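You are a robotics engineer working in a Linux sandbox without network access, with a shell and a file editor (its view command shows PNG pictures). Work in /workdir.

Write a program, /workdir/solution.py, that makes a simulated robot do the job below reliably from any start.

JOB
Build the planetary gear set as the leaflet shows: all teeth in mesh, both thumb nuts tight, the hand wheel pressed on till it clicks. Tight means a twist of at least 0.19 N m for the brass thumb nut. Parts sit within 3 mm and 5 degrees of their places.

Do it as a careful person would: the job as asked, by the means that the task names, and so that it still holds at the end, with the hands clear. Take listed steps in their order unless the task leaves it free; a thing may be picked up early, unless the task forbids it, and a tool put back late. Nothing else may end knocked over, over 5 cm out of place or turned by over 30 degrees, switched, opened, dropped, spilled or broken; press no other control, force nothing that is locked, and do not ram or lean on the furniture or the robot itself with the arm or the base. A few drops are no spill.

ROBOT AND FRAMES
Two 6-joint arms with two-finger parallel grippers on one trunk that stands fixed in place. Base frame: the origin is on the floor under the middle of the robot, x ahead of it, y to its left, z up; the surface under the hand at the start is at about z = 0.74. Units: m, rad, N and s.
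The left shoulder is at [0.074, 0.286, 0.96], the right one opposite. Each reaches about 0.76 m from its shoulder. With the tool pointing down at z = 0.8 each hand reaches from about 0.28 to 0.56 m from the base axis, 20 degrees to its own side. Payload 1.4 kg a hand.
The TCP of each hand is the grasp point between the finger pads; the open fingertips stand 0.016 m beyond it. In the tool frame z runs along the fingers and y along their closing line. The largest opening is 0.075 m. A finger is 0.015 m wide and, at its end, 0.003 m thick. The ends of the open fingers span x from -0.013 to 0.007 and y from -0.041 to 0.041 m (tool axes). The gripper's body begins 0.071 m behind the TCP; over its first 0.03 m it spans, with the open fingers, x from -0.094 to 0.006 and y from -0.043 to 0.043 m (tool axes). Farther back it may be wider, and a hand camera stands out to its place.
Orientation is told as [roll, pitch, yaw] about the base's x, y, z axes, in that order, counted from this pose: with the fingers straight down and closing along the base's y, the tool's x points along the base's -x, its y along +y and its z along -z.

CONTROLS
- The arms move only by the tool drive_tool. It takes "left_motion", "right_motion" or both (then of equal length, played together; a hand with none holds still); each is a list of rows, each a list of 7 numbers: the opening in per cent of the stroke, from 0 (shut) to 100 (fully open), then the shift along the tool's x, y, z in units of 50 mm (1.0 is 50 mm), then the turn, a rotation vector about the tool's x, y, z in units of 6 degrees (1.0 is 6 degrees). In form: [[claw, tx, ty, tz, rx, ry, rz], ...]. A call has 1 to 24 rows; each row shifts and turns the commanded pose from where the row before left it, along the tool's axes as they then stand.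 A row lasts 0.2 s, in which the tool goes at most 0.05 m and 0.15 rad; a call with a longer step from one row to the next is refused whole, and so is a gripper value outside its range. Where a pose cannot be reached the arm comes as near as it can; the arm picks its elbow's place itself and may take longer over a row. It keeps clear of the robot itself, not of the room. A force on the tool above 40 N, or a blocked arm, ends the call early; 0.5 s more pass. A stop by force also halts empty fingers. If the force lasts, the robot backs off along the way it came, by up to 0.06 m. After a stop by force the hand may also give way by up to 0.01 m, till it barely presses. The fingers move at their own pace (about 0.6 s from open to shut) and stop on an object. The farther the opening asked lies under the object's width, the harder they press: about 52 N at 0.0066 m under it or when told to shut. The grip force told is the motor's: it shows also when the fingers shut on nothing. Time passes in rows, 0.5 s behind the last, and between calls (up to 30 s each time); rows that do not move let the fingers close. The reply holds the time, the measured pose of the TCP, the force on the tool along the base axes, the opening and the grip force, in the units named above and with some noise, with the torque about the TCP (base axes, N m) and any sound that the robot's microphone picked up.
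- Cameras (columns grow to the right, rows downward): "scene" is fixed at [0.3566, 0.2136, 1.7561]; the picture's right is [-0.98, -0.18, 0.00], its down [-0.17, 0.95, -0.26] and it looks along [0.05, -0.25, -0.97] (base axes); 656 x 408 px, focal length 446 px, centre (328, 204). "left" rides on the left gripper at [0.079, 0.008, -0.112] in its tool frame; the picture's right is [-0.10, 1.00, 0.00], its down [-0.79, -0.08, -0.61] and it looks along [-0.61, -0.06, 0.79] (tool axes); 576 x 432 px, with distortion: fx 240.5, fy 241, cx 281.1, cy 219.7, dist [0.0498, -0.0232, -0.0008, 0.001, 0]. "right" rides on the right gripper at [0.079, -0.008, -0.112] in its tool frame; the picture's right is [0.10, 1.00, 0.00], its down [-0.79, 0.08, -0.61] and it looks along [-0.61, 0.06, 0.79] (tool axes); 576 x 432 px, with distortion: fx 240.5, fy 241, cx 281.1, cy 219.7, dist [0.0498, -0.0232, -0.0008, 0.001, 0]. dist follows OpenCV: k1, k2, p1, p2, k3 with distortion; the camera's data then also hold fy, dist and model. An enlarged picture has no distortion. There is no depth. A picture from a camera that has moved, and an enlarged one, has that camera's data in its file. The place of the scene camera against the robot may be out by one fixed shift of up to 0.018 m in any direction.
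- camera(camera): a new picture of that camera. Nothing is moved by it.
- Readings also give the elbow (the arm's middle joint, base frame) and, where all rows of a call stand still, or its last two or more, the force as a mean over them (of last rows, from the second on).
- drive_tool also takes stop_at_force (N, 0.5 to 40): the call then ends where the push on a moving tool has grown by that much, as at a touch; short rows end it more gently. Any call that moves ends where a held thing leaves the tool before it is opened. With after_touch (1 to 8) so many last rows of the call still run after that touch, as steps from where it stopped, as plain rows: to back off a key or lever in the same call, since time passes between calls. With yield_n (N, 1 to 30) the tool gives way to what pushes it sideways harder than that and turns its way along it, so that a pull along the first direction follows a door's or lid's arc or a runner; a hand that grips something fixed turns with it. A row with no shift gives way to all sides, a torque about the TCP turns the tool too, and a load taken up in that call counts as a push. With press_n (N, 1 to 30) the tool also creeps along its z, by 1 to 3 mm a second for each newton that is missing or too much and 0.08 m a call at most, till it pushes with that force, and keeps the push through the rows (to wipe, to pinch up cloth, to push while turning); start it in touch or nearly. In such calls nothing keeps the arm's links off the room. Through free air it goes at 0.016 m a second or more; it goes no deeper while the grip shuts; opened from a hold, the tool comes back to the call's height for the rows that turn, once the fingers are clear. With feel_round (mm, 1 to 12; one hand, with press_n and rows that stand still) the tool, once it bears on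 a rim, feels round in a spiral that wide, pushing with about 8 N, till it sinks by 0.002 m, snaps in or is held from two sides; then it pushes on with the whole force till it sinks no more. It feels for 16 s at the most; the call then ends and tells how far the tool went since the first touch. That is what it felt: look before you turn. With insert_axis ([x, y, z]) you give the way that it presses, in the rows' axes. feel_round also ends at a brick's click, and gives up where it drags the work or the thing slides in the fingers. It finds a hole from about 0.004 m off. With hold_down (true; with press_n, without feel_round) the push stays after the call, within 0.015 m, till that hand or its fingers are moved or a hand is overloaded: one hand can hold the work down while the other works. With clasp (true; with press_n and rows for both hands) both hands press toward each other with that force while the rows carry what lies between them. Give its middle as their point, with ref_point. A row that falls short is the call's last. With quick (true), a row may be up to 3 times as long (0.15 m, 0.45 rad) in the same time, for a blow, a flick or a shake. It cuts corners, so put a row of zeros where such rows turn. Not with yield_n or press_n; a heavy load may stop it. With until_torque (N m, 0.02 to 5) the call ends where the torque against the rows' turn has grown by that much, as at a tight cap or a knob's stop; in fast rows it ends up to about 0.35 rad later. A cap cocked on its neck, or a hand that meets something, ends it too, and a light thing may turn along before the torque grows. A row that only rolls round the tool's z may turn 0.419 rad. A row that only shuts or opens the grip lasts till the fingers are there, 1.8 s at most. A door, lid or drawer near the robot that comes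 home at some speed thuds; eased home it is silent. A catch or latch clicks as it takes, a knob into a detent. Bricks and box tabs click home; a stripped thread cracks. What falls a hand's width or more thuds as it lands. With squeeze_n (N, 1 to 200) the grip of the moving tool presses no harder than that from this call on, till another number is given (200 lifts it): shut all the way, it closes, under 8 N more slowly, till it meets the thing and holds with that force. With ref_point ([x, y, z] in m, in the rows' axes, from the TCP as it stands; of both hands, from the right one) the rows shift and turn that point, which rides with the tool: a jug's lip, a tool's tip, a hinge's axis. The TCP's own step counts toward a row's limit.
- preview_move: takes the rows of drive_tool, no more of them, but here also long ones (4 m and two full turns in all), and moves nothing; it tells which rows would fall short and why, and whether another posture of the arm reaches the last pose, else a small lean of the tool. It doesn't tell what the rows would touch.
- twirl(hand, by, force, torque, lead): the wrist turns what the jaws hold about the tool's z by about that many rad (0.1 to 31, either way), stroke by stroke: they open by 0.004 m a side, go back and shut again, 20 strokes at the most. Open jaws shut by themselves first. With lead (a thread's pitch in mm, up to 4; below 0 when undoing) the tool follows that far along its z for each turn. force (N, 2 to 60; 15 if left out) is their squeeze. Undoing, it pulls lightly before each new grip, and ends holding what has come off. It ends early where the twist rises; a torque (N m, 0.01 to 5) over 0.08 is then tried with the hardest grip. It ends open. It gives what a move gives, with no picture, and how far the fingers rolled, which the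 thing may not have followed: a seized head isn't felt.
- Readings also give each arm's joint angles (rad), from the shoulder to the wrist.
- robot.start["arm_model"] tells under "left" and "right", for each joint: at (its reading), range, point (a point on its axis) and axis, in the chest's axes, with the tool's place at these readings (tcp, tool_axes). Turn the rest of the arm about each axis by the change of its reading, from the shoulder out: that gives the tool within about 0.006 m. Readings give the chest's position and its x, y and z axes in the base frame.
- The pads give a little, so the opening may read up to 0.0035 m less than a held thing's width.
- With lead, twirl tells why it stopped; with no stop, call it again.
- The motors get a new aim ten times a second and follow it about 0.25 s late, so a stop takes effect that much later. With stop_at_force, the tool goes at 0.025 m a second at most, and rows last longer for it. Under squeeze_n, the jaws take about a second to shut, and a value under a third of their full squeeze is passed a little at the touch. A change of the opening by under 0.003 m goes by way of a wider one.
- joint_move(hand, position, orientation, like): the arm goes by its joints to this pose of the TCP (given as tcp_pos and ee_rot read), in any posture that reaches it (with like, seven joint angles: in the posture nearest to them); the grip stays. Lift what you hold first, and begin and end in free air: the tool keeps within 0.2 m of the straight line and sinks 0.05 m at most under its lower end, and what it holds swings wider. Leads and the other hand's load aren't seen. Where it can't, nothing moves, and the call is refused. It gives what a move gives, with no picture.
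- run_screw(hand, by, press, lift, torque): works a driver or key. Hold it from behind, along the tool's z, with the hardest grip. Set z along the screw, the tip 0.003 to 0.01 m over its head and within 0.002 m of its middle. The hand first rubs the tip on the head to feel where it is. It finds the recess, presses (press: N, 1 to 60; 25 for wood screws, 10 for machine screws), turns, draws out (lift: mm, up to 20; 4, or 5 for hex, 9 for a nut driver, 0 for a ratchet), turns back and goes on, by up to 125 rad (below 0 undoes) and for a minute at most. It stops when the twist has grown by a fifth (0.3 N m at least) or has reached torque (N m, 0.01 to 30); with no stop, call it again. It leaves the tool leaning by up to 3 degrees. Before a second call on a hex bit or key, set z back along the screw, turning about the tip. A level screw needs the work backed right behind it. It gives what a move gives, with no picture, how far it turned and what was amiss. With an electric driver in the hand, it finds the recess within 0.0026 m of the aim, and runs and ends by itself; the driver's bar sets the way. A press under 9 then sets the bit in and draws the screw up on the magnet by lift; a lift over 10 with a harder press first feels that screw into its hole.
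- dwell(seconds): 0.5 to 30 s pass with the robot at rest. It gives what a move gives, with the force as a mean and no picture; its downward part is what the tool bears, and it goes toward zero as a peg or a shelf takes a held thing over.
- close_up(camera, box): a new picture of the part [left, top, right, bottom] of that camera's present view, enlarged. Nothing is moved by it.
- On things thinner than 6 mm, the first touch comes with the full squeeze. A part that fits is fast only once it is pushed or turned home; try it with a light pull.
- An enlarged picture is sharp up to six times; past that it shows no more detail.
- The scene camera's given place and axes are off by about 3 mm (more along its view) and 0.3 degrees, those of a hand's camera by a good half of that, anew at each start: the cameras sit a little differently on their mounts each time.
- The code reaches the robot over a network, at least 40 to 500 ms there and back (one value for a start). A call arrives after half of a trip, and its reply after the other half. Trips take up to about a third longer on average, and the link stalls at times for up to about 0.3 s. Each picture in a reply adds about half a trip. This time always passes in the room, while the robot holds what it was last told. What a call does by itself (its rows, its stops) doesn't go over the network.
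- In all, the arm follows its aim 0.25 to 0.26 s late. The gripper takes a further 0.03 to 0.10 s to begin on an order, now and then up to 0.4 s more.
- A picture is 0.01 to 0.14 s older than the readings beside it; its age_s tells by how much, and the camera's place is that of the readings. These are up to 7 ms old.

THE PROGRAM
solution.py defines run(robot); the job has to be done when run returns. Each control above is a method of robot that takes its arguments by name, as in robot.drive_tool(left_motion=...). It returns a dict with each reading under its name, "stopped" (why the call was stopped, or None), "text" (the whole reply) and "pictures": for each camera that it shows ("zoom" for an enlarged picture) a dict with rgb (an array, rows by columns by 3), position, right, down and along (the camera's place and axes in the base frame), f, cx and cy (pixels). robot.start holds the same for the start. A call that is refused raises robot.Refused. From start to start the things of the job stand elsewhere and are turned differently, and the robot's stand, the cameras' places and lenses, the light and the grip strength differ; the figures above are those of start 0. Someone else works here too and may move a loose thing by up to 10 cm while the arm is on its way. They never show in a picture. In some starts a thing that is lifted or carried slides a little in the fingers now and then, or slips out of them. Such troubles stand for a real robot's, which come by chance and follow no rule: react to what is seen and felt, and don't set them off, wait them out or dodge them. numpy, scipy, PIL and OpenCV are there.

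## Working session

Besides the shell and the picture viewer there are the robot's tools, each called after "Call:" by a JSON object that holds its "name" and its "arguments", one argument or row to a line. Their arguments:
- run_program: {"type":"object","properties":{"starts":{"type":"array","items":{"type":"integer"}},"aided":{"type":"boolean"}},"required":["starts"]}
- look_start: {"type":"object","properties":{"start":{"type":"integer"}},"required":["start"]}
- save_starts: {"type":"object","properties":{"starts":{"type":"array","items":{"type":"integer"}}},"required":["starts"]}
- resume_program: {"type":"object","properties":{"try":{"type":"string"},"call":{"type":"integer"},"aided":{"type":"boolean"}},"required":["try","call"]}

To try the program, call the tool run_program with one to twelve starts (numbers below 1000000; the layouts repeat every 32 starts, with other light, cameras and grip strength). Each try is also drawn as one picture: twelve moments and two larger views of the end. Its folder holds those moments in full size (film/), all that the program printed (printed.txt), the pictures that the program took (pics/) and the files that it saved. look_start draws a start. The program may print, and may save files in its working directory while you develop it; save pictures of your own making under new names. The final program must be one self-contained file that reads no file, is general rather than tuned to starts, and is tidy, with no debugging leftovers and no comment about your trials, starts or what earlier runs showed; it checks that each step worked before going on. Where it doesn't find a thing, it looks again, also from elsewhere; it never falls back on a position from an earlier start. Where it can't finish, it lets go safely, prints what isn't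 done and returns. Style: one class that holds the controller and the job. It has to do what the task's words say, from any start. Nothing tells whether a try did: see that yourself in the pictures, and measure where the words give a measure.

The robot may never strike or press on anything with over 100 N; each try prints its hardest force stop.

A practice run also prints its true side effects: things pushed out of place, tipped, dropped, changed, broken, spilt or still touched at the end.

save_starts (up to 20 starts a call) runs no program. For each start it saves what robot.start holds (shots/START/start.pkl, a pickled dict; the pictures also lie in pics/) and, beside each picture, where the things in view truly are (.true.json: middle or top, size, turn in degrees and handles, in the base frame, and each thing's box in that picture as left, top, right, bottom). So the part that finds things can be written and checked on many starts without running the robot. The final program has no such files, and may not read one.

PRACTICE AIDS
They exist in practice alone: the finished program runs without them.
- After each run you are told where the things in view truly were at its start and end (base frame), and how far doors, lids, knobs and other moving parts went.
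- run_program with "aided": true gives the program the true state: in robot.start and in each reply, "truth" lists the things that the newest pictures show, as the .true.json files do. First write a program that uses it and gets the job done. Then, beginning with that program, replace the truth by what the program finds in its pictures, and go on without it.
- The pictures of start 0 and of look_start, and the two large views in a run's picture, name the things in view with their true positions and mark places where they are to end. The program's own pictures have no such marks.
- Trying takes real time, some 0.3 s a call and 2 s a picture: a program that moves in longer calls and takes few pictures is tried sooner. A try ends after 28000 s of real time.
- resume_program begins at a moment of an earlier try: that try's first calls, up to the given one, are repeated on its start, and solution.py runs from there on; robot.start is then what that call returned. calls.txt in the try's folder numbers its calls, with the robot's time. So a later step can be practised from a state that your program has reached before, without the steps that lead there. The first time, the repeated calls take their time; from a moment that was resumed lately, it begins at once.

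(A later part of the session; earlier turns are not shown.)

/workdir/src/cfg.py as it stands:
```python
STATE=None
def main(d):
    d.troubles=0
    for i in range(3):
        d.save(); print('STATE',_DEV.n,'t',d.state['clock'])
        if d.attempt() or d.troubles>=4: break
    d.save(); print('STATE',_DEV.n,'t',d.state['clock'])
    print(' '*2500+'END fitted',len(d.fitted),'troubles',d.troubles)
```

```bash
cd /workdir; sed -n 1,400p src/c_job.py
```

```text
# ---------------------------------------------------------------- the job

class GearSetBuilder:
    """Drives both arms and builds the gear set. A step that fails raises RuntimeError and is tried anew."""

    def __init__(self, robot):
        self.robot = robot
        self.state = dict(robot.start)
        self.arms = [self.new_arm("left", 1), self.new_arm("right", -1)]
        self.scene = Record(picture=robot.start["pictures"]["scene"], lift=0.0, cast=None)
        self.plate = None
        self.loose = []  # parts that lie about
        self.fitted = []  # parts on the plate, with their poses on it
        self.doubted = []  # finds that did not stand a closer look
        self.room = self.walls = None
        self.troubles = self.clicks = 0

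    def new_arm(self, name, side):
        picture, reading = self.robot.start["pictures"][name], self.reading(name)
        mount = inv(reading) @ camera_pose(picture)
        return Record(name=name, side=side, base=np.array([0.06, 0.3 * side, 0.96]), command=reading,
                      opening=self.state[name + "_gripper_width"], errors=np.zeros(len(ARM_ERRORS)),
                      picture=picture, mount=mount, body=body_points(mount), cast=None, load=None, parked=False)

    # ------------------------------------------------------------ moving

    def call(self, tool, **arguments):
        reply = getattr(self.robot, tool)(**arguments)
        self.state.update(reply)
        heard = reply["text"].partition("heard:")[2]
        self.clicks += "snap" in heard or "click" in heard
        return reply

    def reading(self, name):
        roll, pitch, yaw = self.state[name + "_ee_rot"]
        return tool_pose(self.state[name + "_tcp_pos"], yaw, pitch, roll)

    def width(self, arm):
        return self.state[arm.name + "_gripper_width"]

    def where(self, arm, reading=None):
        """Where the tool truly is."""
        reading = self.reading(arm.name) if reading is None else reading
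        return true_pose(arm.base, arm.errors, inverse(arm.base, reading))

    def lead(self, arm):
        """How far the command lies ahead of the soft arm."""
        return arm.command[:3, 3] - self.reading(arm.name)[:3, 3]

    def drive(self, arm, path, lead=(0, 0, 0), pace=0.04, rest=0, push=0, **options):
        """Takes the tool through true poses, commanded ahead by lead or bearing down with push."""
        rows = []
        for T in path:
            goal = pose(lead) @ command_for(arm, T, push)
            R = arm.command[:3, :3]
            shift, turn = goal[:3, 3] - arm.command[:3, 3], rotvec(R.T @ goal[:3, :3])
            n = max(1, math.ceil(max(np.linalg.norm(shift) / pace, np.linalg.norm(turn) / 0.145)))
            rows += [np.r_[(R @ rot(*turn * i / n)).T @ shift / 0.05, turn / (6 * DEG)] / n for i in range(n)]
            arm.command = goal
        claw = float(np.clip(100 * arm.opening / STROKE, 0, 100))
        rows = [[claw, *map(float, row)] for row in rows + [np.zeros(6)] * rest]
        arm.parked = False
        for i in range(0, len(rows), 24):
            reply = self.call("drive_tool", **{arm.name + "_motion": rows[i:i + 24]}, **options)
            if reply["stopped"]:
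                break
        if reply["stopped"] or "out of reach" in reply["text"]:
            arm.command = self.reading(arm.name)
        return reply

    def set_jaws(self, arm, opening):
        arm.opening = opening
        self.drive(arm, [], rest=2)

    def lowest(self, arm, T):
        """The height of the lowest point of the hand and its load."""
        points = [finger_points(STROKE), arm.body] + ([corners(arm.load.kind.solids, arm.load.pose)] if arm.load else [])
        return apply(T, np.vstack(points))[:, 2].min()

    def aloft(self, arm, T, height=TRANSIT):
        """The pose raised clear of all parts, and drawn in as far as the arm's reach needs."""
        T = raised(T, max(0, height - self.lowest(arm, T)))
        while joints_for(arm, T)[2] < 0.4 and radius(arm, T) > 0.2:
            T = from_cylinder(arm, to_cylinder(arm, T) - [0, 0.004, 0, 0, 0, 0])
        return T

    def travel(self, arm, T, rest=2):
        """Goes up, round the shoulder and down to T, with the other arm out of the way."""
        if not any(other.parked for other in self.arms if other is not arm):
            self.park(*[other for other in self.arms if other is not arm])
        self.swing(arm, T, rest)

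    def swing(self, arm, T, rest):
        start = self.where(arm, arm.command)
        a, b = to_cylinder(arm, start), to_cylinder(arm, T)
        length = math.hypot((b - a)[0] * max(a[1], b[1]), *(b - a)[1:3])
        n = 1 + int(max(length / 0.036, turn_between(start, T) / 0.13, abs(b - a)[3] / 0.13))
        path = [self.aloft(arm, from_cylinder(arm, a + (b - a) * t)) for t in np.linspace(0, 1, n + 1)]
        reply = self.drive(arm, path + [T], rest=rest)
        if reply["stopped"] or np.linalg.norm(self.where(arm)[:3, 3] - T[:3, 3]) > 0.025:
            raise RuntimeError(f"the {arm.name} arm fell short ({reply['stopped']})")

    def park(self, *arms):
        for arm in arms:
            if not arm.parked:
                self.swing(arm, from_cylinder(arm, [arm.side * 75 * DEG, 0.3, 0.95, 0, 0, 0]), 0)
                arm.parked = True

    def settle(self, arm, T, tries=3):
        """Brings the tool exactly to T through free air, making up for the joints' friction."""
        for _ in range(tries):
            here = self.where(arm)
            low = here[2, 3] - T[2, 3]
            if gap(here, T) < 0.6 * MM and abs(low) < 1.2 * MM and turn_between(here, T) < 0.8 * DEG:
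                return
            self.drive(arm, [raised(T, low) if -1.2 * MM < low < 0 else T], self.lead(arm), pace=0.008)

    def relax(self, arm):
        """Takes back the command to where the tool is, so that it will not spring when it lets go."""
        self.drive(arm, [self.where(arm)], pace=0.01)

    # ------------------------------------------------------------ looking

    def close_up(self, name, picture, T, points, margin):
        """An enlarged picture of the points, from a camera that stands at T."""
        X = apply(inv(T), points)
        depth = np.maximum(X[:, 2:], 0.03)
        u = X[:, :2] / depth
        u = u * (1 + picture.get("dist", [0])[0] * np.minimum((u * u).sum(1, keepdims=True), 0.6))
        size = np.array(picture["rgb"].shape[1::-1])
        low, high = (np.clip((u + side * margin / depth) * picture["f"] + [picture["cx"], picture["cy"]], 0, size)
                     for side in (-1, 1))
        low, high = low.min(0), high.max(0)
        extent = size * np.clip(((high - low) / size).max(), 1 / 6, 1)
        corner = np.clip((low + high - extent) / 2, 0, size - extent)
        box = [int(v) for v in (*corner, *(corner + extent))]
        return self.call("close_up", camera=name, box=box)["pictures"]["zoom"]

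    def scene_view(self, points, margin=0.0):
        scene = self.scene
        T = raised(camera_pose(scene.picture), scene.lift)
        picture = self.close_up("scene", scene.picture, T, points, margin)
        return make_view(picture, raised(camera_pose(picture), scene.lift), 0 if scene.cast is None else scene.cast)

    def hand_view(self, arm, points, margin):
        """A calibrated view of the points from the arm's camera."""
        mount = arm.mount @ twist(arm.errors[15:])
        picture = self.close_up(arm.name, arm.picture, self.where(arm) @ mount, points, margin)
        reading = camera_pose(picture) @ inv(arm.mount)
        tool = self.where(arm, reading)
        view = make_view(picture, tool @ mount, 0 if arm.cast is None else arm.cast)
        view.q, view.tool = inverse(arm.base, reading), tool
        for side in (1, -1):
            sections = [[(x, side * (self.width(arm) / MM / 2 + y), z) for x in (x0 - 2, x1 + 1.5) for y in (-1.2, thick + 2)]
                        for z, x0, x1, thick in FINGER + [1.5, 0, 0, 0]]
            for pair in zip(sections, sections[1:]):
                uv = np.clip(pixel(view, apply(tool, np.vstack(pair) * MM)), -2e4, 2e4)
                cv2.fillConvexPoly(view.clear, cv2.convexHull(np.int32(uv)), 0)
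        return view

    def on_plate(self, plate=None):
        """The fitted parts in the base frame."""
        plate = self.plate if plate is None else plate
        return [Record(kind=p.kind, pose=plate.pose @ p.pose) for p in self.fitted]

    def things(self, without=None):
        return [t for t in [self.plate, *self.loose, *self.on_plate()]
                if not (without and t.kind is without.kind and gap(t.pose, without.pose) < 0.012)]

    def held(self, arm):
        return [Record(kind=arm.load.kind, pose=self.where(arm) @ arm.load.pose)] if arm.load else []

    def see_plate(self, arm, reach=0.02):
        """Measures the plate with the hand's camera, and returns it as seen from this posture."""
        view = self.hand_view(arm, corners(PLATE.solids, self.plate.pose), reach / 2)
        others = self.things(self.plate) + self.held(arm)
        seen = find(view, self.plate, (8, 8, 2, 0.3, 0.3, 4), reach, others)
        if seen.share < 0.4 or seen.count < 60:
            raise RuntimeError("the plate is not where it was")
        self.plate.pose = level(seen.pose, TABLE)
        return seen

    def see_part(self, arm, part, reach):
        """Measures a part that stands upright, and notes its pose as seen from this posture."""
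        k = part.kind
        view = self.hand_view(arm, corners(k.solids, part.pose), reach)
        seen = find(view, part, (15, 15, 1, 0.4, 0.4, 5), reach, self.things(part))
        if seen.share < 0.5 or seen.count < 40:
            raise RuntimeError(f"the {k.name} is not where it was")
        part.pose = level(seen.pose)

    def see_load(self, arm):
        """Measures how the part sits in the fingers."""
        k = arm.load.kind
        if abs(self.width(arm) - arm.load.width) > 3 * MM:
            arm.load = None
            raise RuntimeError(f"the {k.name} has slipped out of the fingers")
        expected, = self.held(arm)
        view = self.hand_view(arm, corners(k.solids, expected.pose), 0.008)
        seen = find(view, expected, (2, 2, 0.5, 1.5, 1.5, 4), 0.008)
        if seen.share < 0.45 or seen.count < 30:
            raise RuntimeError(f"the {k.name} cannot be made out in the fingers")
        arm.load.pose = inv(view.tool) @ seen.pose

    # ------------------------------------------------------------ taking stock

    def missing(self, k):
        loads = [arm.load for arm in self.arms if arm.load]
        return len(k.seats) - sum(p.kind is k for p in self.fitted + self.loose + loads)

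    def survey(self):
        """Finds the plate, the loose parts and the free table with the scene camera."""
        self.park(*self.arms)
        if self.scene.cast is None:
            self.scene.cast = colour_cast(self.scene_view([[0.3, -0.3, TABLE], [0.65, 0.45, TABLE]], 0.2))
        views = [self.scene_view([[x, y + dy, TABLE] for x in (0.17, 0.78) for dy in (0, 0.39)])
                 for y in (-0.55, -0.19, 0.17)]
        mat = cv2.morphologyEx(overhead(views, "mat", TABLE), cv2.MORPH_OPEN, disc(0.003))
        self.note_plate(spot(views, PLATE, mat))
        self.loose = []
        self.note_parts(views, mat)
        _, labels, boxes, _ = cv2.connectedComponentsWithStats(mat)
        patches = np.isin(labels, 1 + np.flatnonzero(boxes[1:, 4] > 0.2 * boxes[1:, 4].max()))
        table = cv2.fillConvexPoly(np.zeros_like(mat), cv2.convexHull(cv2.findNonZero(np.uint8(patches))), 1)
        free = table & (cv2.morphologyEx(mat, cv2.MORPH_CLOSE, disc(0.006)) | (distances(footprints(self.things())) < 0.035))
        self.room = distances(free == 0)
        self.walls = cv2.morphologyEx(table - free, cv2.MORPH_OPEN, disc(0.02)) * (MAP_POINTS[..., 0] > 0.5)

    def note_plate(self, finds):
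        if not finds:
            raise RuntimeError("the plate is not in view")
        T = finds[0].pose
        if self.plate is None:
            self.plate = Record(kind=PLATE, pose=T)
        turn = wrap(heading(T) - heading(self.plate.pose), math.pi)
        if gap(T, self.plate.pose) > 0.014 or abs(turn) > 6 * DEG:
            self.plate.pose = spin(heading(self.plate.pose) + turn, T[:3, 3])

    def note_parts(self, views, mat):
        """Adds the likeliest finds to the loose parts, as many of each kind as are missing."""
        plate = footprints([self.plate])
        finds = [f for k in LEAFLET_ORDER if self.missing(k) > 0 for f in spot(views, k, mat | plate)]
        for f in finds:
            f.score -= 0.25 * lookup(plate, f.pose[:3, 3]) + 0.3 * sum(
                d.kind is f.kind and gap(d.pose, f.pose) < 0.012 for d in self.doubted)
        for f in sorted(finds, key=lambda f: -f.score):
            P = f.pose[:3, 3] + 5 * MM * UP
            taken = any(inside(t.kind.outline, apply(inv(level(t.pose, TABLE)), P), 0.008)
                        or blocked(t.kind.solids, apply(inv(t.pose), [P]), apply(inv(t.pose), views[0].pose[:3, 3]), 0.003)
                        for t in self.things(self.plate))
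            if self.missing(f.kind) > 0 and not taken and min(radius(arm, f.pose) for arm in self.arms) < 0.75:
                self.loose.append(f)

    def look_from_above(self):
        """Seeks missing parts with the hands' cameras."""
        for arm, bearing in itertools.product(self.arms, (-35 * DEG, 10 * DEG)):
            if any(self.missing(k) > 0 for k in LEAFLET_ORDER):
                self.set_jaws(arm, STROKE)
                self.travel(arm, from_cylinder(arm, [bearing * arm.side, 0.32, 0.97, 0, 0.1, 0]))
                views = [self.hand_view(arm, [self.where(arm)[:3, 3]], 1.0)]
                self.note_parts(views, overhead(views, "mat", TABLE))

    def measure_plate(self):
        """The plate's exact pose in the scene camera's view."""
        view = self.scene_view(corners(PLATE.solids, self.plate.pose), 0.03)
        seen = find(view, self.plate, (15, 15, 12, 0.3, 0.3, 4), 0.025, self.loose)
        if seen.share < 0.35:
            raise RuntimeError("the plate cannot be made out")
        return seen.pose

    # ------------------------------------------------------------ calibrating

    def calibrate(self):
        """Ties the scene camera and both arms to the plate, which must lie still meanwhile."""
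        self.survey()
        before = self.measure_plate()
        self.scene.lift += TABLE - before[2, 3]
        self.plate.pose = level(before, TABLE)
        for arm in self.arms:
            self.calibrate_arm(arm)
        self.park(*self.arms)
        after = self.measure_plate()
        if gap(before, after) > 2 * MM or turn_between(before, after) > DEG:
            raise RuntimeError("the plate was moved")

    def plate_in_camera(self, arm, errors, q):
        return inv(true_pose(arm.base, errors, q) @ arm.mount @ twist(errors[15:])) @ self.plate.pose

    @staticmethod
    def mismatch(A, B):
        D = inv(A) @ B
        return np.r_[D[:3, 3] / (0.6 * MM), rotvec(D) / (0.15 * DEG)]

    def lookouts(self, arm, count):
        """Postures that see the plate and together tell most about the arm's errors."""
        random = np.random.default_rng(0)
        outline = corners(PLATE.solids[:1], self.plate.pose)
        hand = np.vstack([finger_points(STROKE), arm.body])
        options = []
        for _ in range(6000):
            c = random.uniform([-1.1, 0.28, 0.83, -1.8, -0.8, -0.35], [0.4, 0.58, 0.98, 1.8, 0.25, 0.35])
            T = from_cylinder(arm, c * [arm.side, 1, 1, 1, 1, 1])
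            X = apply(inv(T @ arm.mount), outline)
            u, P = X[:, :2] / np.maximum(X[:, 2:], 0.01), apply(T, hand)
            if (np.abs(u).max(0) < [0.95, 0.8]).all() and u[:, 1].mean() < -0.05 and X[:, 2].mean() < 0.42 \
                    and (P.min(0) > [0.2, -1, TRANSIT + 0.012]).all() and reaches(arm, T) \
                    and not lookup(self.walls, P + [0.03, 0, 0]).any():
                q = joints_for(arm, T)
                usual = self.plate_in_camera(arm, arm.errors, q)
                J = np.array([self.mismatch(usual, self.plate_in_camera(arm, arm.errors + e, q))
                              for e in np.diag(ARM_ERRORS) / 100]) * 100
                options.append(Record(q=q, gain=J @ J.T, offset=np.linalg.norm(u.mean(0) - [0, -0.35])))
                if len(options) == 150:
                    break
        if len(options) < count:
            raise RuntimeError(f"the {arm.name} camera cannot get a view of the plate")
        chosen = [min(options, key=lambda o: o.offset + abs(o.q[5]) / 4)]
        while len(chosen) < count:
            known = np.eye(len(ARM_ERRORS)) + sum(o.gain for o in chosen)
            fresh = [o for o in options if not any(o is c for c in chosen)]
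            chosen.append(max(fresh, key=lambda o: np.linalg.slogdet(known + o.gain)[1]))
        return [o.q for o in chosen[:1] + sorted(chosen[1:], key=lambda o: o.q[5])]

    def calibrate_arm(self, arm):
        sights = []

        def residuals(errors):
            return np.concatenate([errors / ARM_ERRORS] + [
                self.mismatch(seen, self.plate_in_camera(arm, errors, q)) for q, seen in sights])

        arm.opening = STROKE
        for q in self.lookouts(arm, 12):
            T = true_pose(arm.base, arm.errors, q)
            self.travel(arm, T, rest=3)
            if arm.cast is None:
                picture = self.call("camera", camera=arm.name)["pictures"][arm.name]
                arm.mount = inv(self.reading(arm.name)) @ camera_pose(picture)
                arm.cast = colour_cast(self.hand_view(arm, [T[:3, 3]], 1.0))
            reach = 0.07 if len(sights) < 4 else 0.03
            view = self.hand_view(arm, corners(PLATE.solids, self.plate.pose), reach * 0.6)
            seen = find(view, self.plate, (25, 25, 25, 3, 3, 4), reach)
            seen = fit(view, PLATE, seen.pose, (9, 9, 9, 3, 3, 3), coarse=())
            if seen.share > 0.55:
                sights.append((view.q, inv(view.pose) @ seen.pose))
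                arm.errors = least_squares(residuals, arm.errors, x_scale=ARM_ERRORS, loss="soft_l1", f_scale=2).x
        if len(sights) < 7 or np.median(np.abs(residuals(arm.errors))) > 1.5:
            arm.errors = np.zeros(len(ARM_ERRORS))
            raise RuntimeError(f"the {arm.name} arm could not be calibrated")

    # ------------------------------------------------------------ planning

    def obstacles(self, things):
        """Height maps of the things and the leaflet, widened by a narrow and by an ample margin."""
        image = np.maximum(heights(things), self.walls * np.float32(TABLE + 0.3))
        return cv2.dilate(image, disc(0.003)), cv2.dilate(image, disc(0.0075))

    def effort(self, arm, T, top, widths, obstacles):
        """How awkward it is to come down from the height top to the tool pose T; infinite if impossible."""
        if radius(arm, T) > 0.72 or not reaches(arm, T) or not reaches(arm, raised(T, top - T[2, 3])):
            return math.inf
        P = apply(T, np.vstack([arm.body - [0, 0, -0.003]] + [finger_points(w) for w in widths]))
        narrow, ample = (bool((lookup(image, P) > P[:, 2] - MM).any()) for image in obstacles)
        if narrow or P[:len(arm.body), 2].min() < TABLE + 0.012:
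            return math.inf
        q = joints_for(arm, T)
        return 3 * ample + 5 * max(0, 0.8 - q[2]) + 0.3 * abs(q[5]) + 4 * max(0, abs(q[5]) - 1.5)

    def holds(self, k, places, obstacles, max_tilt=50, keys=None, turned=True):
        """For each way to grip a part, the easiest of these places or their turned likenesses."""
        if keys is None:
            keys = itertools.product(range(2), range(len(k.handles)), range(0, max_tilt + 1, 10))
        places = [P @ turn for P in places for turn in (turns(k) if turned else [np.eye(4)])]
        found = {}
        for key in keys:
            arm, (handle, width), tilt = self.arms[key[0]], k.handles[key[1]], key[2]
            G = grasp(handle, tilt * DEG)
            widths = (width + 0.012,) if k is PLATE else (width, width + 0.012)
            top = TRANSIT + G[2, 3] if turned else TRANSIT
            for P in places:
                cost = self.effort(arm, P @ G, top, widths, obstacles) + tilt / 10 + 40 * abs(handle[0, 3])
                if cost < found.get(key, (math.inf,))[0]:
                    found[key] = cost, P
        return found

    def pair(self, k, sources, targets):
        """The easiest grip that serves both at a source and at a target, or None."""
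        keys = [key for key in sources if key in targets]
        if not keys:
            return None
        key = min(keys, key=lambda key: sources[key][0] + targets[key][0])
        handle, width = k.handles[key[1]]
        return Record(key=key, arm=self.arms[key[0]], grasp=grasp(handle, key[2] * DEG), width=width, source=sources[key][1],
                      target=targets[key][1], cost=sources[key][0] + targets[key][0])

    def sources(self, part, keys=None):
        return self.holds(part.kind, [part.pose], self.obstacles(self.things(part)), keys=keys)

    def open_seats(self, k):
        """The free places of a kind on the plate, turned so that the teeth will mesh."""
        sun = [heading(p.pose) for p in self.fitted if p.kind is SUN]
```

```bash
cd /workdir; sed -n 400,780p src/c_job.py; cat src/d_dev.py
```

```text
        sun = [heading(p.pose) for p in self.fitted if p.kind is SUN]
        phases = sun + [15 * DEG - heading(p.pose) for p in self.fitted if p.kind is PLANET]
        phase = np.angle(np.exp(12j * np.array(phases)).sum()) / 12
        angle = 15 * DEG - phase if k is PLANET else 5 * DEG - phase / 3 if k is RING else 0
        return [seat @ spin(angle) for seat in k.seats
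                if not any(p.kind is k and gap(p.pose, seat) < 0.01 for p in self.fitted)]

    def seat_holds(self, k, without=None):
        obstacles = self.obstacles(self.things(without))
        found = {}
        for seat in self.open_seats(k):
            place = self.plate.pose @ seat
            for key, hold in self.holds(k, [place], obstacles, 0 if k is NUT else 30).items():
                if k is not NUT or radius(self.arms[key[0]], place) < 0.49:
                    found[key] = min(hold, found.get(key, hold), key=lambda h: h[0])
        return found

    def free_spot(self, part, sources, keep_out=(), onward=None):
        """Holds at a free place that the part can be carried to, and from there to the onward holds."""
        k = part.kind
        others = self.things(part)
        obstacles = self.obstacles(others)
        space = np.minimum(distances(footprints(others + list(keep_out))), self.room + 0.005)
        outline = corners(k.solids[:1], np.eye(4))
        outline = np.vstack([outline, outline / 2, outline * 0])
        spots = []
        for x, y, a in itertools.product(np.arange(0.2, 0.62, 0.02), np.arange(-0.54, 0.55, 0.02),
                                         [0] if k.outline.round else np.arange(0, 180, 22.5) * DEG):
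            T = spin(a, [x, y, TABLE])
            clearance = lookup(space, apply(T, outline)).min()
            if clearance > 0.018:
                far = min(radius(arm, T) for arm in self.arms)
                spots.append((gap(T, self.plate.pose) + 0.3 * gap(T, part.pose) + 3 * max(0, far - 0.44)
                              - 3 * min(clearance, 0.045), T))
        options = []
        for rank, T in sorted(spots, key=lambda s: s[0]):
            if any(gap(T, o[2]) < 0.03 for o in options if k.outline.round):
                continue
            there = self.holds(k, [T], obstacles, keys=sources)
            first = self.pair(k, sources, there)
            second = first if onward is None else first and self.pair(k, self.holds(k, [T], obstacles, keys=onward), onward)
            if first:
                options.append((20 * rank + first.cost + (second.cost if second else 100), there, T))
            if sum(o[0] < 100 for o in options) >= 5 or len(options) > 80:
                break
        if not options:
            raise RuntimeError(f"there is no free place that the {k.name} can be taken to")
        return min(options, key=lambda o: o[0])[1]

    # ------------------------------------------------------------ handling parts

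    def pick(self, part, targets):
        """Grips and lifts a part in a way that suits one of the targets. Returns the plan."""
        k, plan = part.kind, None
        for _ in range(4):
            old, plan = plan, self.pair(k, self.sources(part, targets), targets)
            if plan is None:
                raise RuntimeError(f"the {k.name} cannot be gripped as it lies")
            arm, T = plan.arm, plan.source @ plan.grasp
            if old and old.arm is arm and gap(T, self.where(arm)) < 0.012 and turn_between(T, self.where(arm)) < 0.5:
                break
            arm.opening = STROKE
            self.travel(arm, self.aloft(arm, T))
            try:
                self.see_part(arm, part, 0.025)
            except RuntimeError:
                self.doubted.append(part)
                raise
        part.pose = plan.source
        arm.opening = plan.width + 0.012
        self.drive(arm, [self.aloft(arm, T)], rest=2)
        self.drive(arm, [raised(T, 0.012)], pace=0.02, rest=1)
        self.see_part(arm, part, 0.006)
        self.settle(arm, part.pose @ plan.grasp)
        self.set_jaws(arm, 0)
        if abs(self.width(arm) - plan.width) > 4 * MM:
            raise RuntimeError(f"the fingers did not close on the {k.name}")
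        arm.load = Record(kind=k, pose=inv(self.where(arm)) @ part.pose, width=self.width(arm), key=plan.key)
        self.loose = [p for p in self.loose if p is not part]
        self.drive(arm, [raised(self.where(arm), 0.02)], pace=0.007, rest=1)
        self.see_load(arm)
        return plan

    def lower(self, arm, T, depth, wiggle=True):
        """Lowers the tool gently to T. From depth above it on, the load is in touch. Returns the height left."""
        lead = self.lead(arm)
        height = self.where(arm)[2, 3] - T[2, 3]
        aim, wiggles = min(height, depth + 3 * MM), 0
        while aim > -4 * MM:
            aim = max(aim - 8 * MM, -4 * MM)
            self.drive(arm, [raised(T, aim)], lead, pace=0.002)
            while (height := self.where(arm)[2, 3] - T[2, 3]) > max(aim + 3.5 * MM, 1.2 * MM):
                if wiggles == 3 or not wiggle:
                    return height
                wiggles += 1
                circle = [pose([*polar((1.5 + wiggles) * MM, a)[0], aim - 2 * MM]) @ T
                          for a in np.arange(12) * math.pi / 6]
                self.drive(arm, circle + [raised(T, aim - 2 * MM)], lead)
        return height

    def release(self, arm):
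        self.relax(arm)
        self.set_jaws(arm, arm.load.width + 0.011)
        arm.load = None
        self.drive(arm, [self.aloft(arm, self.where(arm), TRANSIT - 0.008)], pace=0.012, rest=2)

    def put_down(self, arm, place):
        """Sets the load down on the table."""
        self.travel(arm, self.aloft(arm, place @ inv(arm.load.pose)))
        self.see_load(arm)
        T = place @ inv(arm.load.pose)
        self.drive(arm, [raised(T, 0.008)], pace=0.02)
        self.lower(arm, raised(T, -2 * MM), 0.008, wiggle=False)
        self.loose.append(Record(kind=arm.load.kind, pose=place))
        self.release(arm)

    def set_aside(self, part, keep_out=(), onward=None):
        plan = self.pick(part, self.free_spot(part, self.sources(part), keep_out, onward))
        self.put_down(plan.arm, plan.target)

    def unload(self, arm):
        """Puts down what a failed step has left in the hand."""
        part, = self.held(arm)
        spots = self.free_spot(part, {arm.load.key: (0, part.pose)}, onward=self.seat_holds(part.kind))
        self.put_down(arm, spots[arm.load.key][1])

    def align(self, arm, seat):
        """Brings the load just above its seat. Returns the tool's pose for the seated part."""
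        k = arm.load.kind
        self.travel(arm, self.aloft(arm, self.plate.pose @ seat @ inv(arm.load.pose)))
        for look in range(4):
            self.see_load(arm)
            T = self.see_plate(arm).pose @ seat @ inv(arm.load.pose)
            above = raised(T, k.entry + 3 * MM)
            here = self.where(arm)
            if look and gap(here, T) < 0.8 * MM and turn_between(here, T) < DEG:
                break
            if here[2, 3] > above[2, 3] + 6 * MM:
                self.drive(arm, [raised(T, here[2, 3] - T[2, 3]), raised(above, 4 * MM)], pace=0.015)
            self.settle(arm, above)
        return T

    def insert(self, arm, seat):
        """Puts the load on its seat, and leaves it gripped."""
        k = arm.load.kind
        for _ in range(3):
            T = self.align(arm, seat)
            if self.lower(arm, raised(T, k.proud), k.entry - k.proud) < 1.5 * MM:
                return
            self.drive(arm, [raised(T, k.entry + 0.01)], pace=0.006)
        raise RuntimeError(f"the {k.name} does not go on")

    def fit_part(self, k):
        """Takes one part of a kind to its place, or nearer to it."""
        if not any(p.kind is k for p in self.loose):
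            self.look_from_above()
        parts = sorted((p for p in self.loose if p.kind is k), key=lambda p: -p.score)
        if not parts:
            raise RuntimeError(f"no {k.name} is to be found")
        targets = self.seat_holds(k)
        if not targets:
            raise RuntimeError(f"the place of the {k.name} is out of reach")
        plans = [(plan.cost, i) for i, p in enumerate(parts) if (plan := self.pair(k, self.sources(p, targets), targets))]
        if not plans:
            self.set_aside(parts[0], onward=targets)
            return
        plate = self.plate.pose
        plan = self.pick(parts[min(plans)[1]], targets)
        seat = inv(plate) @ plan.target
        clicks = self.clicks
        self.insert(plan.arm, seat)
        if k is WHEEL:
            self.press_home(plan.arm, clicks)
        self.release(plan.arm)
        self.fitted.append(Record(kind=k, pose=raised(seat, k.proud * (k is NUT)), seat=seat, home=k is not NUT))
        self.check_fitted(plan.arm)

    def check_fitted(self, arm):
        """Looks that the newest part sits in its place, and notes how the gears stand."""
        plate = self.see_plate(arm)
        parts = self.on_plate(plate)
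        view = self.hand_view(arm, np.vstack([corners(p.kind.solids, p.pose) for p in parts]), 0.004)
        for part, known in zip(parts, self.fitted):
            others = [p for p in parts if p is not part]
            seen = fit(view, part.kind, part.pose, (0.5, 0.5, 1, 0.5, 0.5, 3), others)
            D = inv(part.pose) @ seen.pose
            print("   check", part.kind.name, round(seen.share, 2), seen.count, (D[:3, 3] / MM).round(1), (rotvec(D) / DEG).round(1))
            if seen.share > 0.6 and seen.count > 60 and part.kind in (SUN, PLANET):
                known.pose = known.pose @ spin(heading(D))

    # ------------------------------------------------------------ fastening

    def arc(self, arm, nut):
        """The tool's poses for one clockwise stroke round a nut."""
        circle = [self.plate.pose @ nut.pose @ spin(a) @ grasp(NUT.handles[0][0], 0) for a in np.arange(46) * math.tau / 46]
        return sorted((T for T in circle if reaches(arm, T)), key=lambda T: -joints_for(arm, T)[5])[:24]

    def torque(self, arm):
        """The clockwise twist that the hand keeps up."""
        return np.mean([self.call("dwell", seconds=0.5)[arm.name + "_moment"][2] for _ in range(3)])

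    def stroke(self, arm, nut, steps):
        """Turns the gripped nut clockwise, slowly once it draws up. Returns whether it is tight."""
        axis, start = pose((self.plate.pose @ nut.pose)[:3, 3]), self.where(arm)

        def turned(angle):
            return axis @ spin(-angle, [0, 0, -PITCH * angle / math.tau]) @ inv(axis) @ start

        end, tight = steps * 0.135, False
        reply = self.drive(arm, [turned(a) for a in np.linspace(0, end, steps + 1)], push=3, until_torque=0.1)
        angle = wrap(heading(start) - heading(self.where(arm)) - end / 2) + end / 2
        if reply["stopped"] or reply[arm.name + "_moment"][2] > 0.1:
            while angle < end and not tight:
                twist_read = self.state[arm.name + "_moment"][2]
                angle = min(end, angle + (0.12 if twist_read < TIGHT / 2 else 0.05))
                reply = self.drive(arm, [turned(angle)], push=3 + 15 * max(twist_read, 0))
                tight = reply[arm.name + "_moment"][2] > TIGHT - 0.03 and self.torque(arm) > TIGHT
                print("    creep", round(angle, 2), reply[arm.name + "_moment"], reply[arm.name + "_contact_force"])
        nut.pose[2, 3] = max(nut.seat[2, 3], nut.pose[2, 3] - PITCH * angle / math.tau)
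        return tight

    def tighten(self, nut):
        """Runs a nut down its post, stroke by stroke, till it is tight."""
        arm = min(self.arms, key=lambda arm: radius(arm, self.plate.pose @ nut.pose))
        width = NUT.handles[0][1]
        arm.opening = width + 0.01
        self.travel(arm, self.aloft(arm, self.arc(arm, nut)[0]))
        self.see_plate(arm)
        self.drive(arm, [raised(self.arc(arm, nut)[0], 0.012)], pace=0.01, rest=1)
        for _ in range(18):
            self.see_plate(arm)
            arc = self.arc(arm, nut)
            self.settle(arm, arc[0])
            self.set_jaws(arm, 0)
            if abs(self.width(arm) - width) > 4 * MM:
                raise RuntimeError("the fingers did not close on the thumb nut")
            tight = self.stroke(arm, nut, len(arc) - 1)
            self.relax(arm)
            self.set_jaws(arm, width + 0.01)
            if tight:
                nut.home, nut.pose = True, nut.seat
                self.drive(arm, [self.aloft(arm, self.where(arm))], pace=0.012, rest=2)
                self.check_fitted(arm)
                return
            self.drive(arm, arc[::-1], rest=1)
        raise RuntimeError("the thumb nut does not tighten")

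    def press_home(self, arm, clicks):
        """Presses the gripped hand wheel down till one more click has been heard."""
        for push in (5, 10, 15, 20, 25):
            self.drive(arm, [self.where(arm)], push=push, pace=0.004, rest=1)
            if self.clicks > clicks and push >= 10:
                return
        raise RuntimeError("the hand wheel does not click")

    # ------------------------------------------------------------ the plate

    def strain(self, T):
        """How far beyond the arms' easy reach a plate at T lies."""
        posts = np.array([[radius(arm, T @ seat) for arm in self.arms] for seat in NUT.seats])
        middle = np.array([radius(arm, T) for arm in self.arms])
        return (8 * np.maximum(posts.min(1) - 0.45, 0).sum() + 1.5 * np.maximum(middle - 0.45, 0).sum()
                + np.maximum(posts - 0.53, 0).sum())

    def sweep(self, goal):
        """The plate at steps along its straight way to the goal."""
        T = self.plate.pose
        return [Record(kind=PLATE, pose=pose(p, T[:3, :3])) for p in np.linspace(T[:3, 3], goal[:3, 3], 7)]

    def in_the_way(self, goal, margin):
        ways = np.array([inv(step.pose) for step in self.sweep(goal)[1:]])
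        found = []
        for part in self.loose:
            P = corners(part.kind.solids[:1], part.pose)[::2]
            P = np.einsum("nij,kj->nki", ways[:, :3, :3], P) + ways[:, None, :3, 3]
            if inside(PLATE.solids[0], P * [1, 1, 0], margin).any():
                found.append(part)
        return found

    def work_place(self):
        """The best place for the plate: in easy reach, well on the table, and with little in the way."""
        T = self.plate.pose
        best = self.strain(T) - 0.03, T
        for x, y in itertools.product(np.arange(0.3, 0.52, 0.01), np.arange(-0.2, 0.2, 0.01)):
            goal = pose([x, y, TABLE], T[:3, :3])
            cost = self.strain(goal) + 0.3 * gap(goal, T)
            if cost < best[0] and lookup(self.room, corners(PLATE.solids[:1], goal)).min() > 0.012:
                cost += 0.04 * len(self.in_the_way(goal, 0.02))
                best = min(best, (cost, goal), key=lambda b: b[0])
        return best[1]

    def bring_plate(self):
        """One step toward having the plate within easy reach. Returns whether it is there."""
        goal = self.work_place()
        distance = gap(goal, self.plate.pose)
        if distance < 0.01:
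            return True
        blockers = self.in_the_way(goal, 0.012)
        if blockers:
            self.set_aside(min(blockers, key=lambda p: p.kind.radius), self.sweep(goal))
        else:
            self.drag_plate((goal - self.plate.pose)[:3, 3] * min(1, 0.11 / distance))
        return False

    def drag_plate(self, shift):
        """Slides the plate by one of its pins."""
        plan = None
        for _ in range(2):
            moved = Record(kind=PLATE, pose=pose(shift) @ self.plate.pose)
            ends = [self.holds(PLATE, [p.pose], self.obstacles([p] + self.loose), turned=False) for p in (self.plate, moved)]
            plan = self.pair(PLATE, *ends)
            if plan is None:
                raise RuntimeError("the plate cannot be gripped")
            arm = plan.arm
            arm.opening = plan.width + 0.012
            self.travel(arm, self.aloft(arm, self.plate.pose @ plan.grasp))
            T = level(self.see_plate(arm).pose) @ plan.grasp
            if gap(T, self.where(arm)) < 0.015:
                break
        self.drive(arm, [self.aloft(arm, T), raised(T, 0.012)], pace=0.02, rest=1)
        T = level(self.see_plate(arm).pose) @ plan.grasp
        self.settle(arm, T)
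        self.set_jaws(arm, 0)
        if abs(self.width(arm) - plan.width) > 3 * MM:
            raise RuntimeError("the fingers did not close on the plate's pin")
        start = self.where(arm)
        self.drive(arm, [pose(shift * t) @ T for t in np.linspace(0, 1, 6)], pace=0.008)
        self.drive(arm, [pose(shift) @ T], np.clip(self.lead(arm) * [1, 1, 0], -0.015, 0.015), pace=0.008)
        self.relax(arm)
        self.plate.pose = pose((self.where(arm) - start)[:3, 3] * [1, 1, 0]) @ self.plate.pose
        self.set_jaws(arm, plan.width + 0.012)
        self.drive(arm, [self.aloft(arm, self.where(arm))], pace=0.015, rest=2)
        self.see_plate(arm)

    # ------------------------------------------------------------ the whole

    def step(self):
        """Does the next thing that is to be done. Returns whether the gear set is finished."""
        if not all(arm.errors.any() for arm in self.arms):
            self.calibrate()
            return False
        self.survey()
        slack = [p for p in self.fitted if not p.home]
        wanted = [k for k in LEAFLET_ORDER if self.open_seats(k)]
        laden = [arm for arm in self.arms if arm.load]
        if laden:
            self.unload(laden[0])
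        elif slack:
            self.tighten(slack[0])
        elif not wanted:
            return True
        elif self.fitted or self.bring_plate():
            self.fit_part(wanted[0])
        return False

    def recover(self):
        """Gets the hands clear of the work after a step has failed."""
        for arm in self.arms:
            if not arm.parked:
                self.relax(arm)
                if arm.load is None:
                    self.set_jaws(arm, min(STROKE, self.width(arm) + 0.01))
                self.drive(arm, [self.aloft(arm, self.where(arm))], pace=0.01)

    def attempt(self):
        try:
            return self.step()
        except (RuntimeError, self.robot.Refused) as trouble:
            print("TROUBLE:", trouble)
            self.troubles += 1
            self.recover()
            return False


def run(robot):
    GearSetBuilder(robot).build()

# ======================================================================== DEV
import pickle as _pk, sys as _sys, os as _os, time as _time, traceback as _tb, glob as _glob
np.set_printoptions(precision=1, suppress=True, linewidth=200)
_KINDS = [PLATE] + LEAFLET_ORDER
class _P(_pk.Pickler):
    def persistent_id(s, o):
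        for i, k in enumerate(_KINDS):
            if o is k: return i
class _U(_pk.Unpickler):
    def persistent_load(s, i): return _KINDS[i]
def _mm(T): return f"({T[0,3]*1e3:.1f} {T[1,3]*1e3:.1f} {T[2,3]*1e3:.1f} yaw {heading(T)/DEG:.1f} lean {lean(T)/DEG:.1f})"
_DEV = Record(n=0, views=[], times={})
_find, _fit, _make_view = find, fit, make_view
def make_view(picture, T, cast):
    v = _make_view(picture, T, cast); v.n = _DEV.n; v.cast = cast; v.pic = {k: x for k, x in picture.items() if k != 'rgb'}; return v
def _logview(tag, view, args):
    _os.makedirs('v', exist_ok=True)
    with open(f'v/{view.n:03d}_{len(_DEV.views)}.pkl', 'wb') as f:
        _P(f).dump(dict(tag=tag, n=view.n, pic=view.pic, pose=view.pose, cast=view.cast, clear=np.packbits(view.clear > 0.5), shape=view.clear.shape, args=args))
    _DEV.views.append(0)
def find(view, thing, sigma, reach, others=()):
    r = _find(view, thing, sigma, reach, others); angles = None
    _logview('find', view, (thing, sigma, reach, angles, others, r))
    D = inv(thing.pose) @ r.pose
    print(f"   [{view.n}] {thing.kind.name} {r.share:.2f}/{r.count} d {(r.pose-thing.pose)[:3,3]*1e3} r {rotvec(D)/DEG} at {_mm(r.pose)}")
    return r
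class Dev(GearSetBuilder):
    def call(self, tool, **a):
        _DEV.n += 1
        t0, c0 = _time.time(), self.state.get('clock', 0)
        r = GearSetBuilder.call(self, tool, **a)
        e = _DEV.times.setdefault(tool, [0, 0, 0]); e[0] += 1; e[1] += _time.time() - t0; e[2] += self.state.get('clock', 0) - c0
        t = r.get('text', '')
        if r.get('stopped') or any(w in t.lower() for w in ('sound', 'hear', 'click', 'thud', 'crack', 'short')): print(f"   [{_DEV.n}] !! {r.get('stopped')} | {[l for l in t.splitlines() if not l.startswith(('left_', 'right_', 'clock', 'chest'))]}")
        return r
    def save(self):
        with open(f'state_{_DEV.n:04d}.pkl', 'wb') as f:
            d = {k: v for k, v in self.__dict__.items() if k not in ('robot',)}
            d['state'] = {k: v for k, v in d['state'].items() if k != 'pictures'}
            d['room'] = None if self.room is None else self.room.astype(np.float16)
            _P(f).dump(d)
    @classmethod
    def load(cls, robot, path):
        self = cls.__new__(cls); self.__dict__.update(_U(open(path, 'rb')).load()); self.robot = robot
        if self.room is not None: self.room = self.room.astype(np.float32)
        _DEV.n = int(path[-8:-4]); return self
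def _trace(name, show=lambda s, r, *a, **k: ''):
    f = getattr(GearSetBuilder, name)
    def g(self, *a, **k):
        t0 = _time.process_time(); n0 = _DEV.n
        r = f(self, *a, **k)
        print(f"[{n0}-{_DEV.n}] {name} {show(self, r, *a, **k)} cpu {_time.process_time()-t0:.1f}", flush=True); return r
    setattr(Dev, name, g)
_trace('survey', lambda s, r: _mm(s.plate.pose) + ' ' + ' '.join(f"{p.kind.name[:2]}({p.pose[0,3]*1e3:.0f},{p.pose[1,3]*1e3:.0f}|{p.score:.2f})" for p in s.loose))
_trace('calibrate_arm', lambda s, r, a: f"{a.name} base {a.errors[:3]*1e3} {a.errors[3:6]/DEG} q {a.errors[6:12]/DEG} sag {a.errors[12:15]/DEG} cam {a.errors[15:18]*1e3} {a.errors[18:]/DEG}")
_trace('pick', lambda s, r, p, t: f"{p.kind.name} {r.arm.name} tilt {180-lean(r.grasp)/DEG:.0f} cost {r.cost:.1f} w {s.width(r.arm)*1e3:.1f}")
_trace('settle', lambda s, r, a, T, **k: f"err {(s.where(a)-T)[:3,3]*1e3} {turn_between(s.where(a),T)/DEG:.1f} lead {s.lead(a)*1e3}")
_trace('lower', lambda s, r, a, T, *x, **k: f"left {r*1e3:.1f} err {(s.where(a)-T)[:3,3]*1e3} {turn_between(s.where(a),T)/DEG:.1f} lead {s.lead(a)*1e3} F {s.state[a.name+'_contact_force']}")
_trace('stroke', lambda s, r, a, n, k: f"{r} z {(s.where(a)-s.plate.pose@n.seat)[2,3]*1e3:.1f} est {(n.pose-n.seat)[2,3]*1e3:.1f} M {s.state[a.name+'_moment']} F {s.state[a.name+'_contact_force']}")
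_trace('work_place', lambda s, r: _mm(r) + f" strain {s.strain(r):.2f}")
_trace('free_spot', lambda s, r, p, *a, **k: p.kind.name + ' ' + _mm(next(iter(r.values()))[1]))
_trace('drag_plate', lambda s, r, d: f"{d*1e3} {_mm(s.plate.pose)}")
def run(robot):
    out, _sys.stdout = _sys.stdout, open('log.txt', 'w', buffering=1)
    cfg = {}
    exec(open('/workdir/src/cfg.py').read(), globals(), cfg)
    d = Dev.load(robot, cfg['STATE']) if cfg.get('STATE') else Dev(robot)
    t0 = _time.time()
    try: cfg['main'](d)
    except Exception: _tb.print_exc(file=_sys.stdout); raise
    finally: _sys.stdout = out; print('fitted', len(d.fitted), 'troubles', d.troubles, 'MB', __import__('resource').getrusage(0).ru_maxrss // 1024, 'TIMES', {k: np.round(v).tolist() for k, v in _DEV.times.items()}, 'cpu', round(_time.process_time()), 'wall', round(_time.time() - t0), _time.strftime('%H:%M:%S', _time.gmtime(t0)))
```

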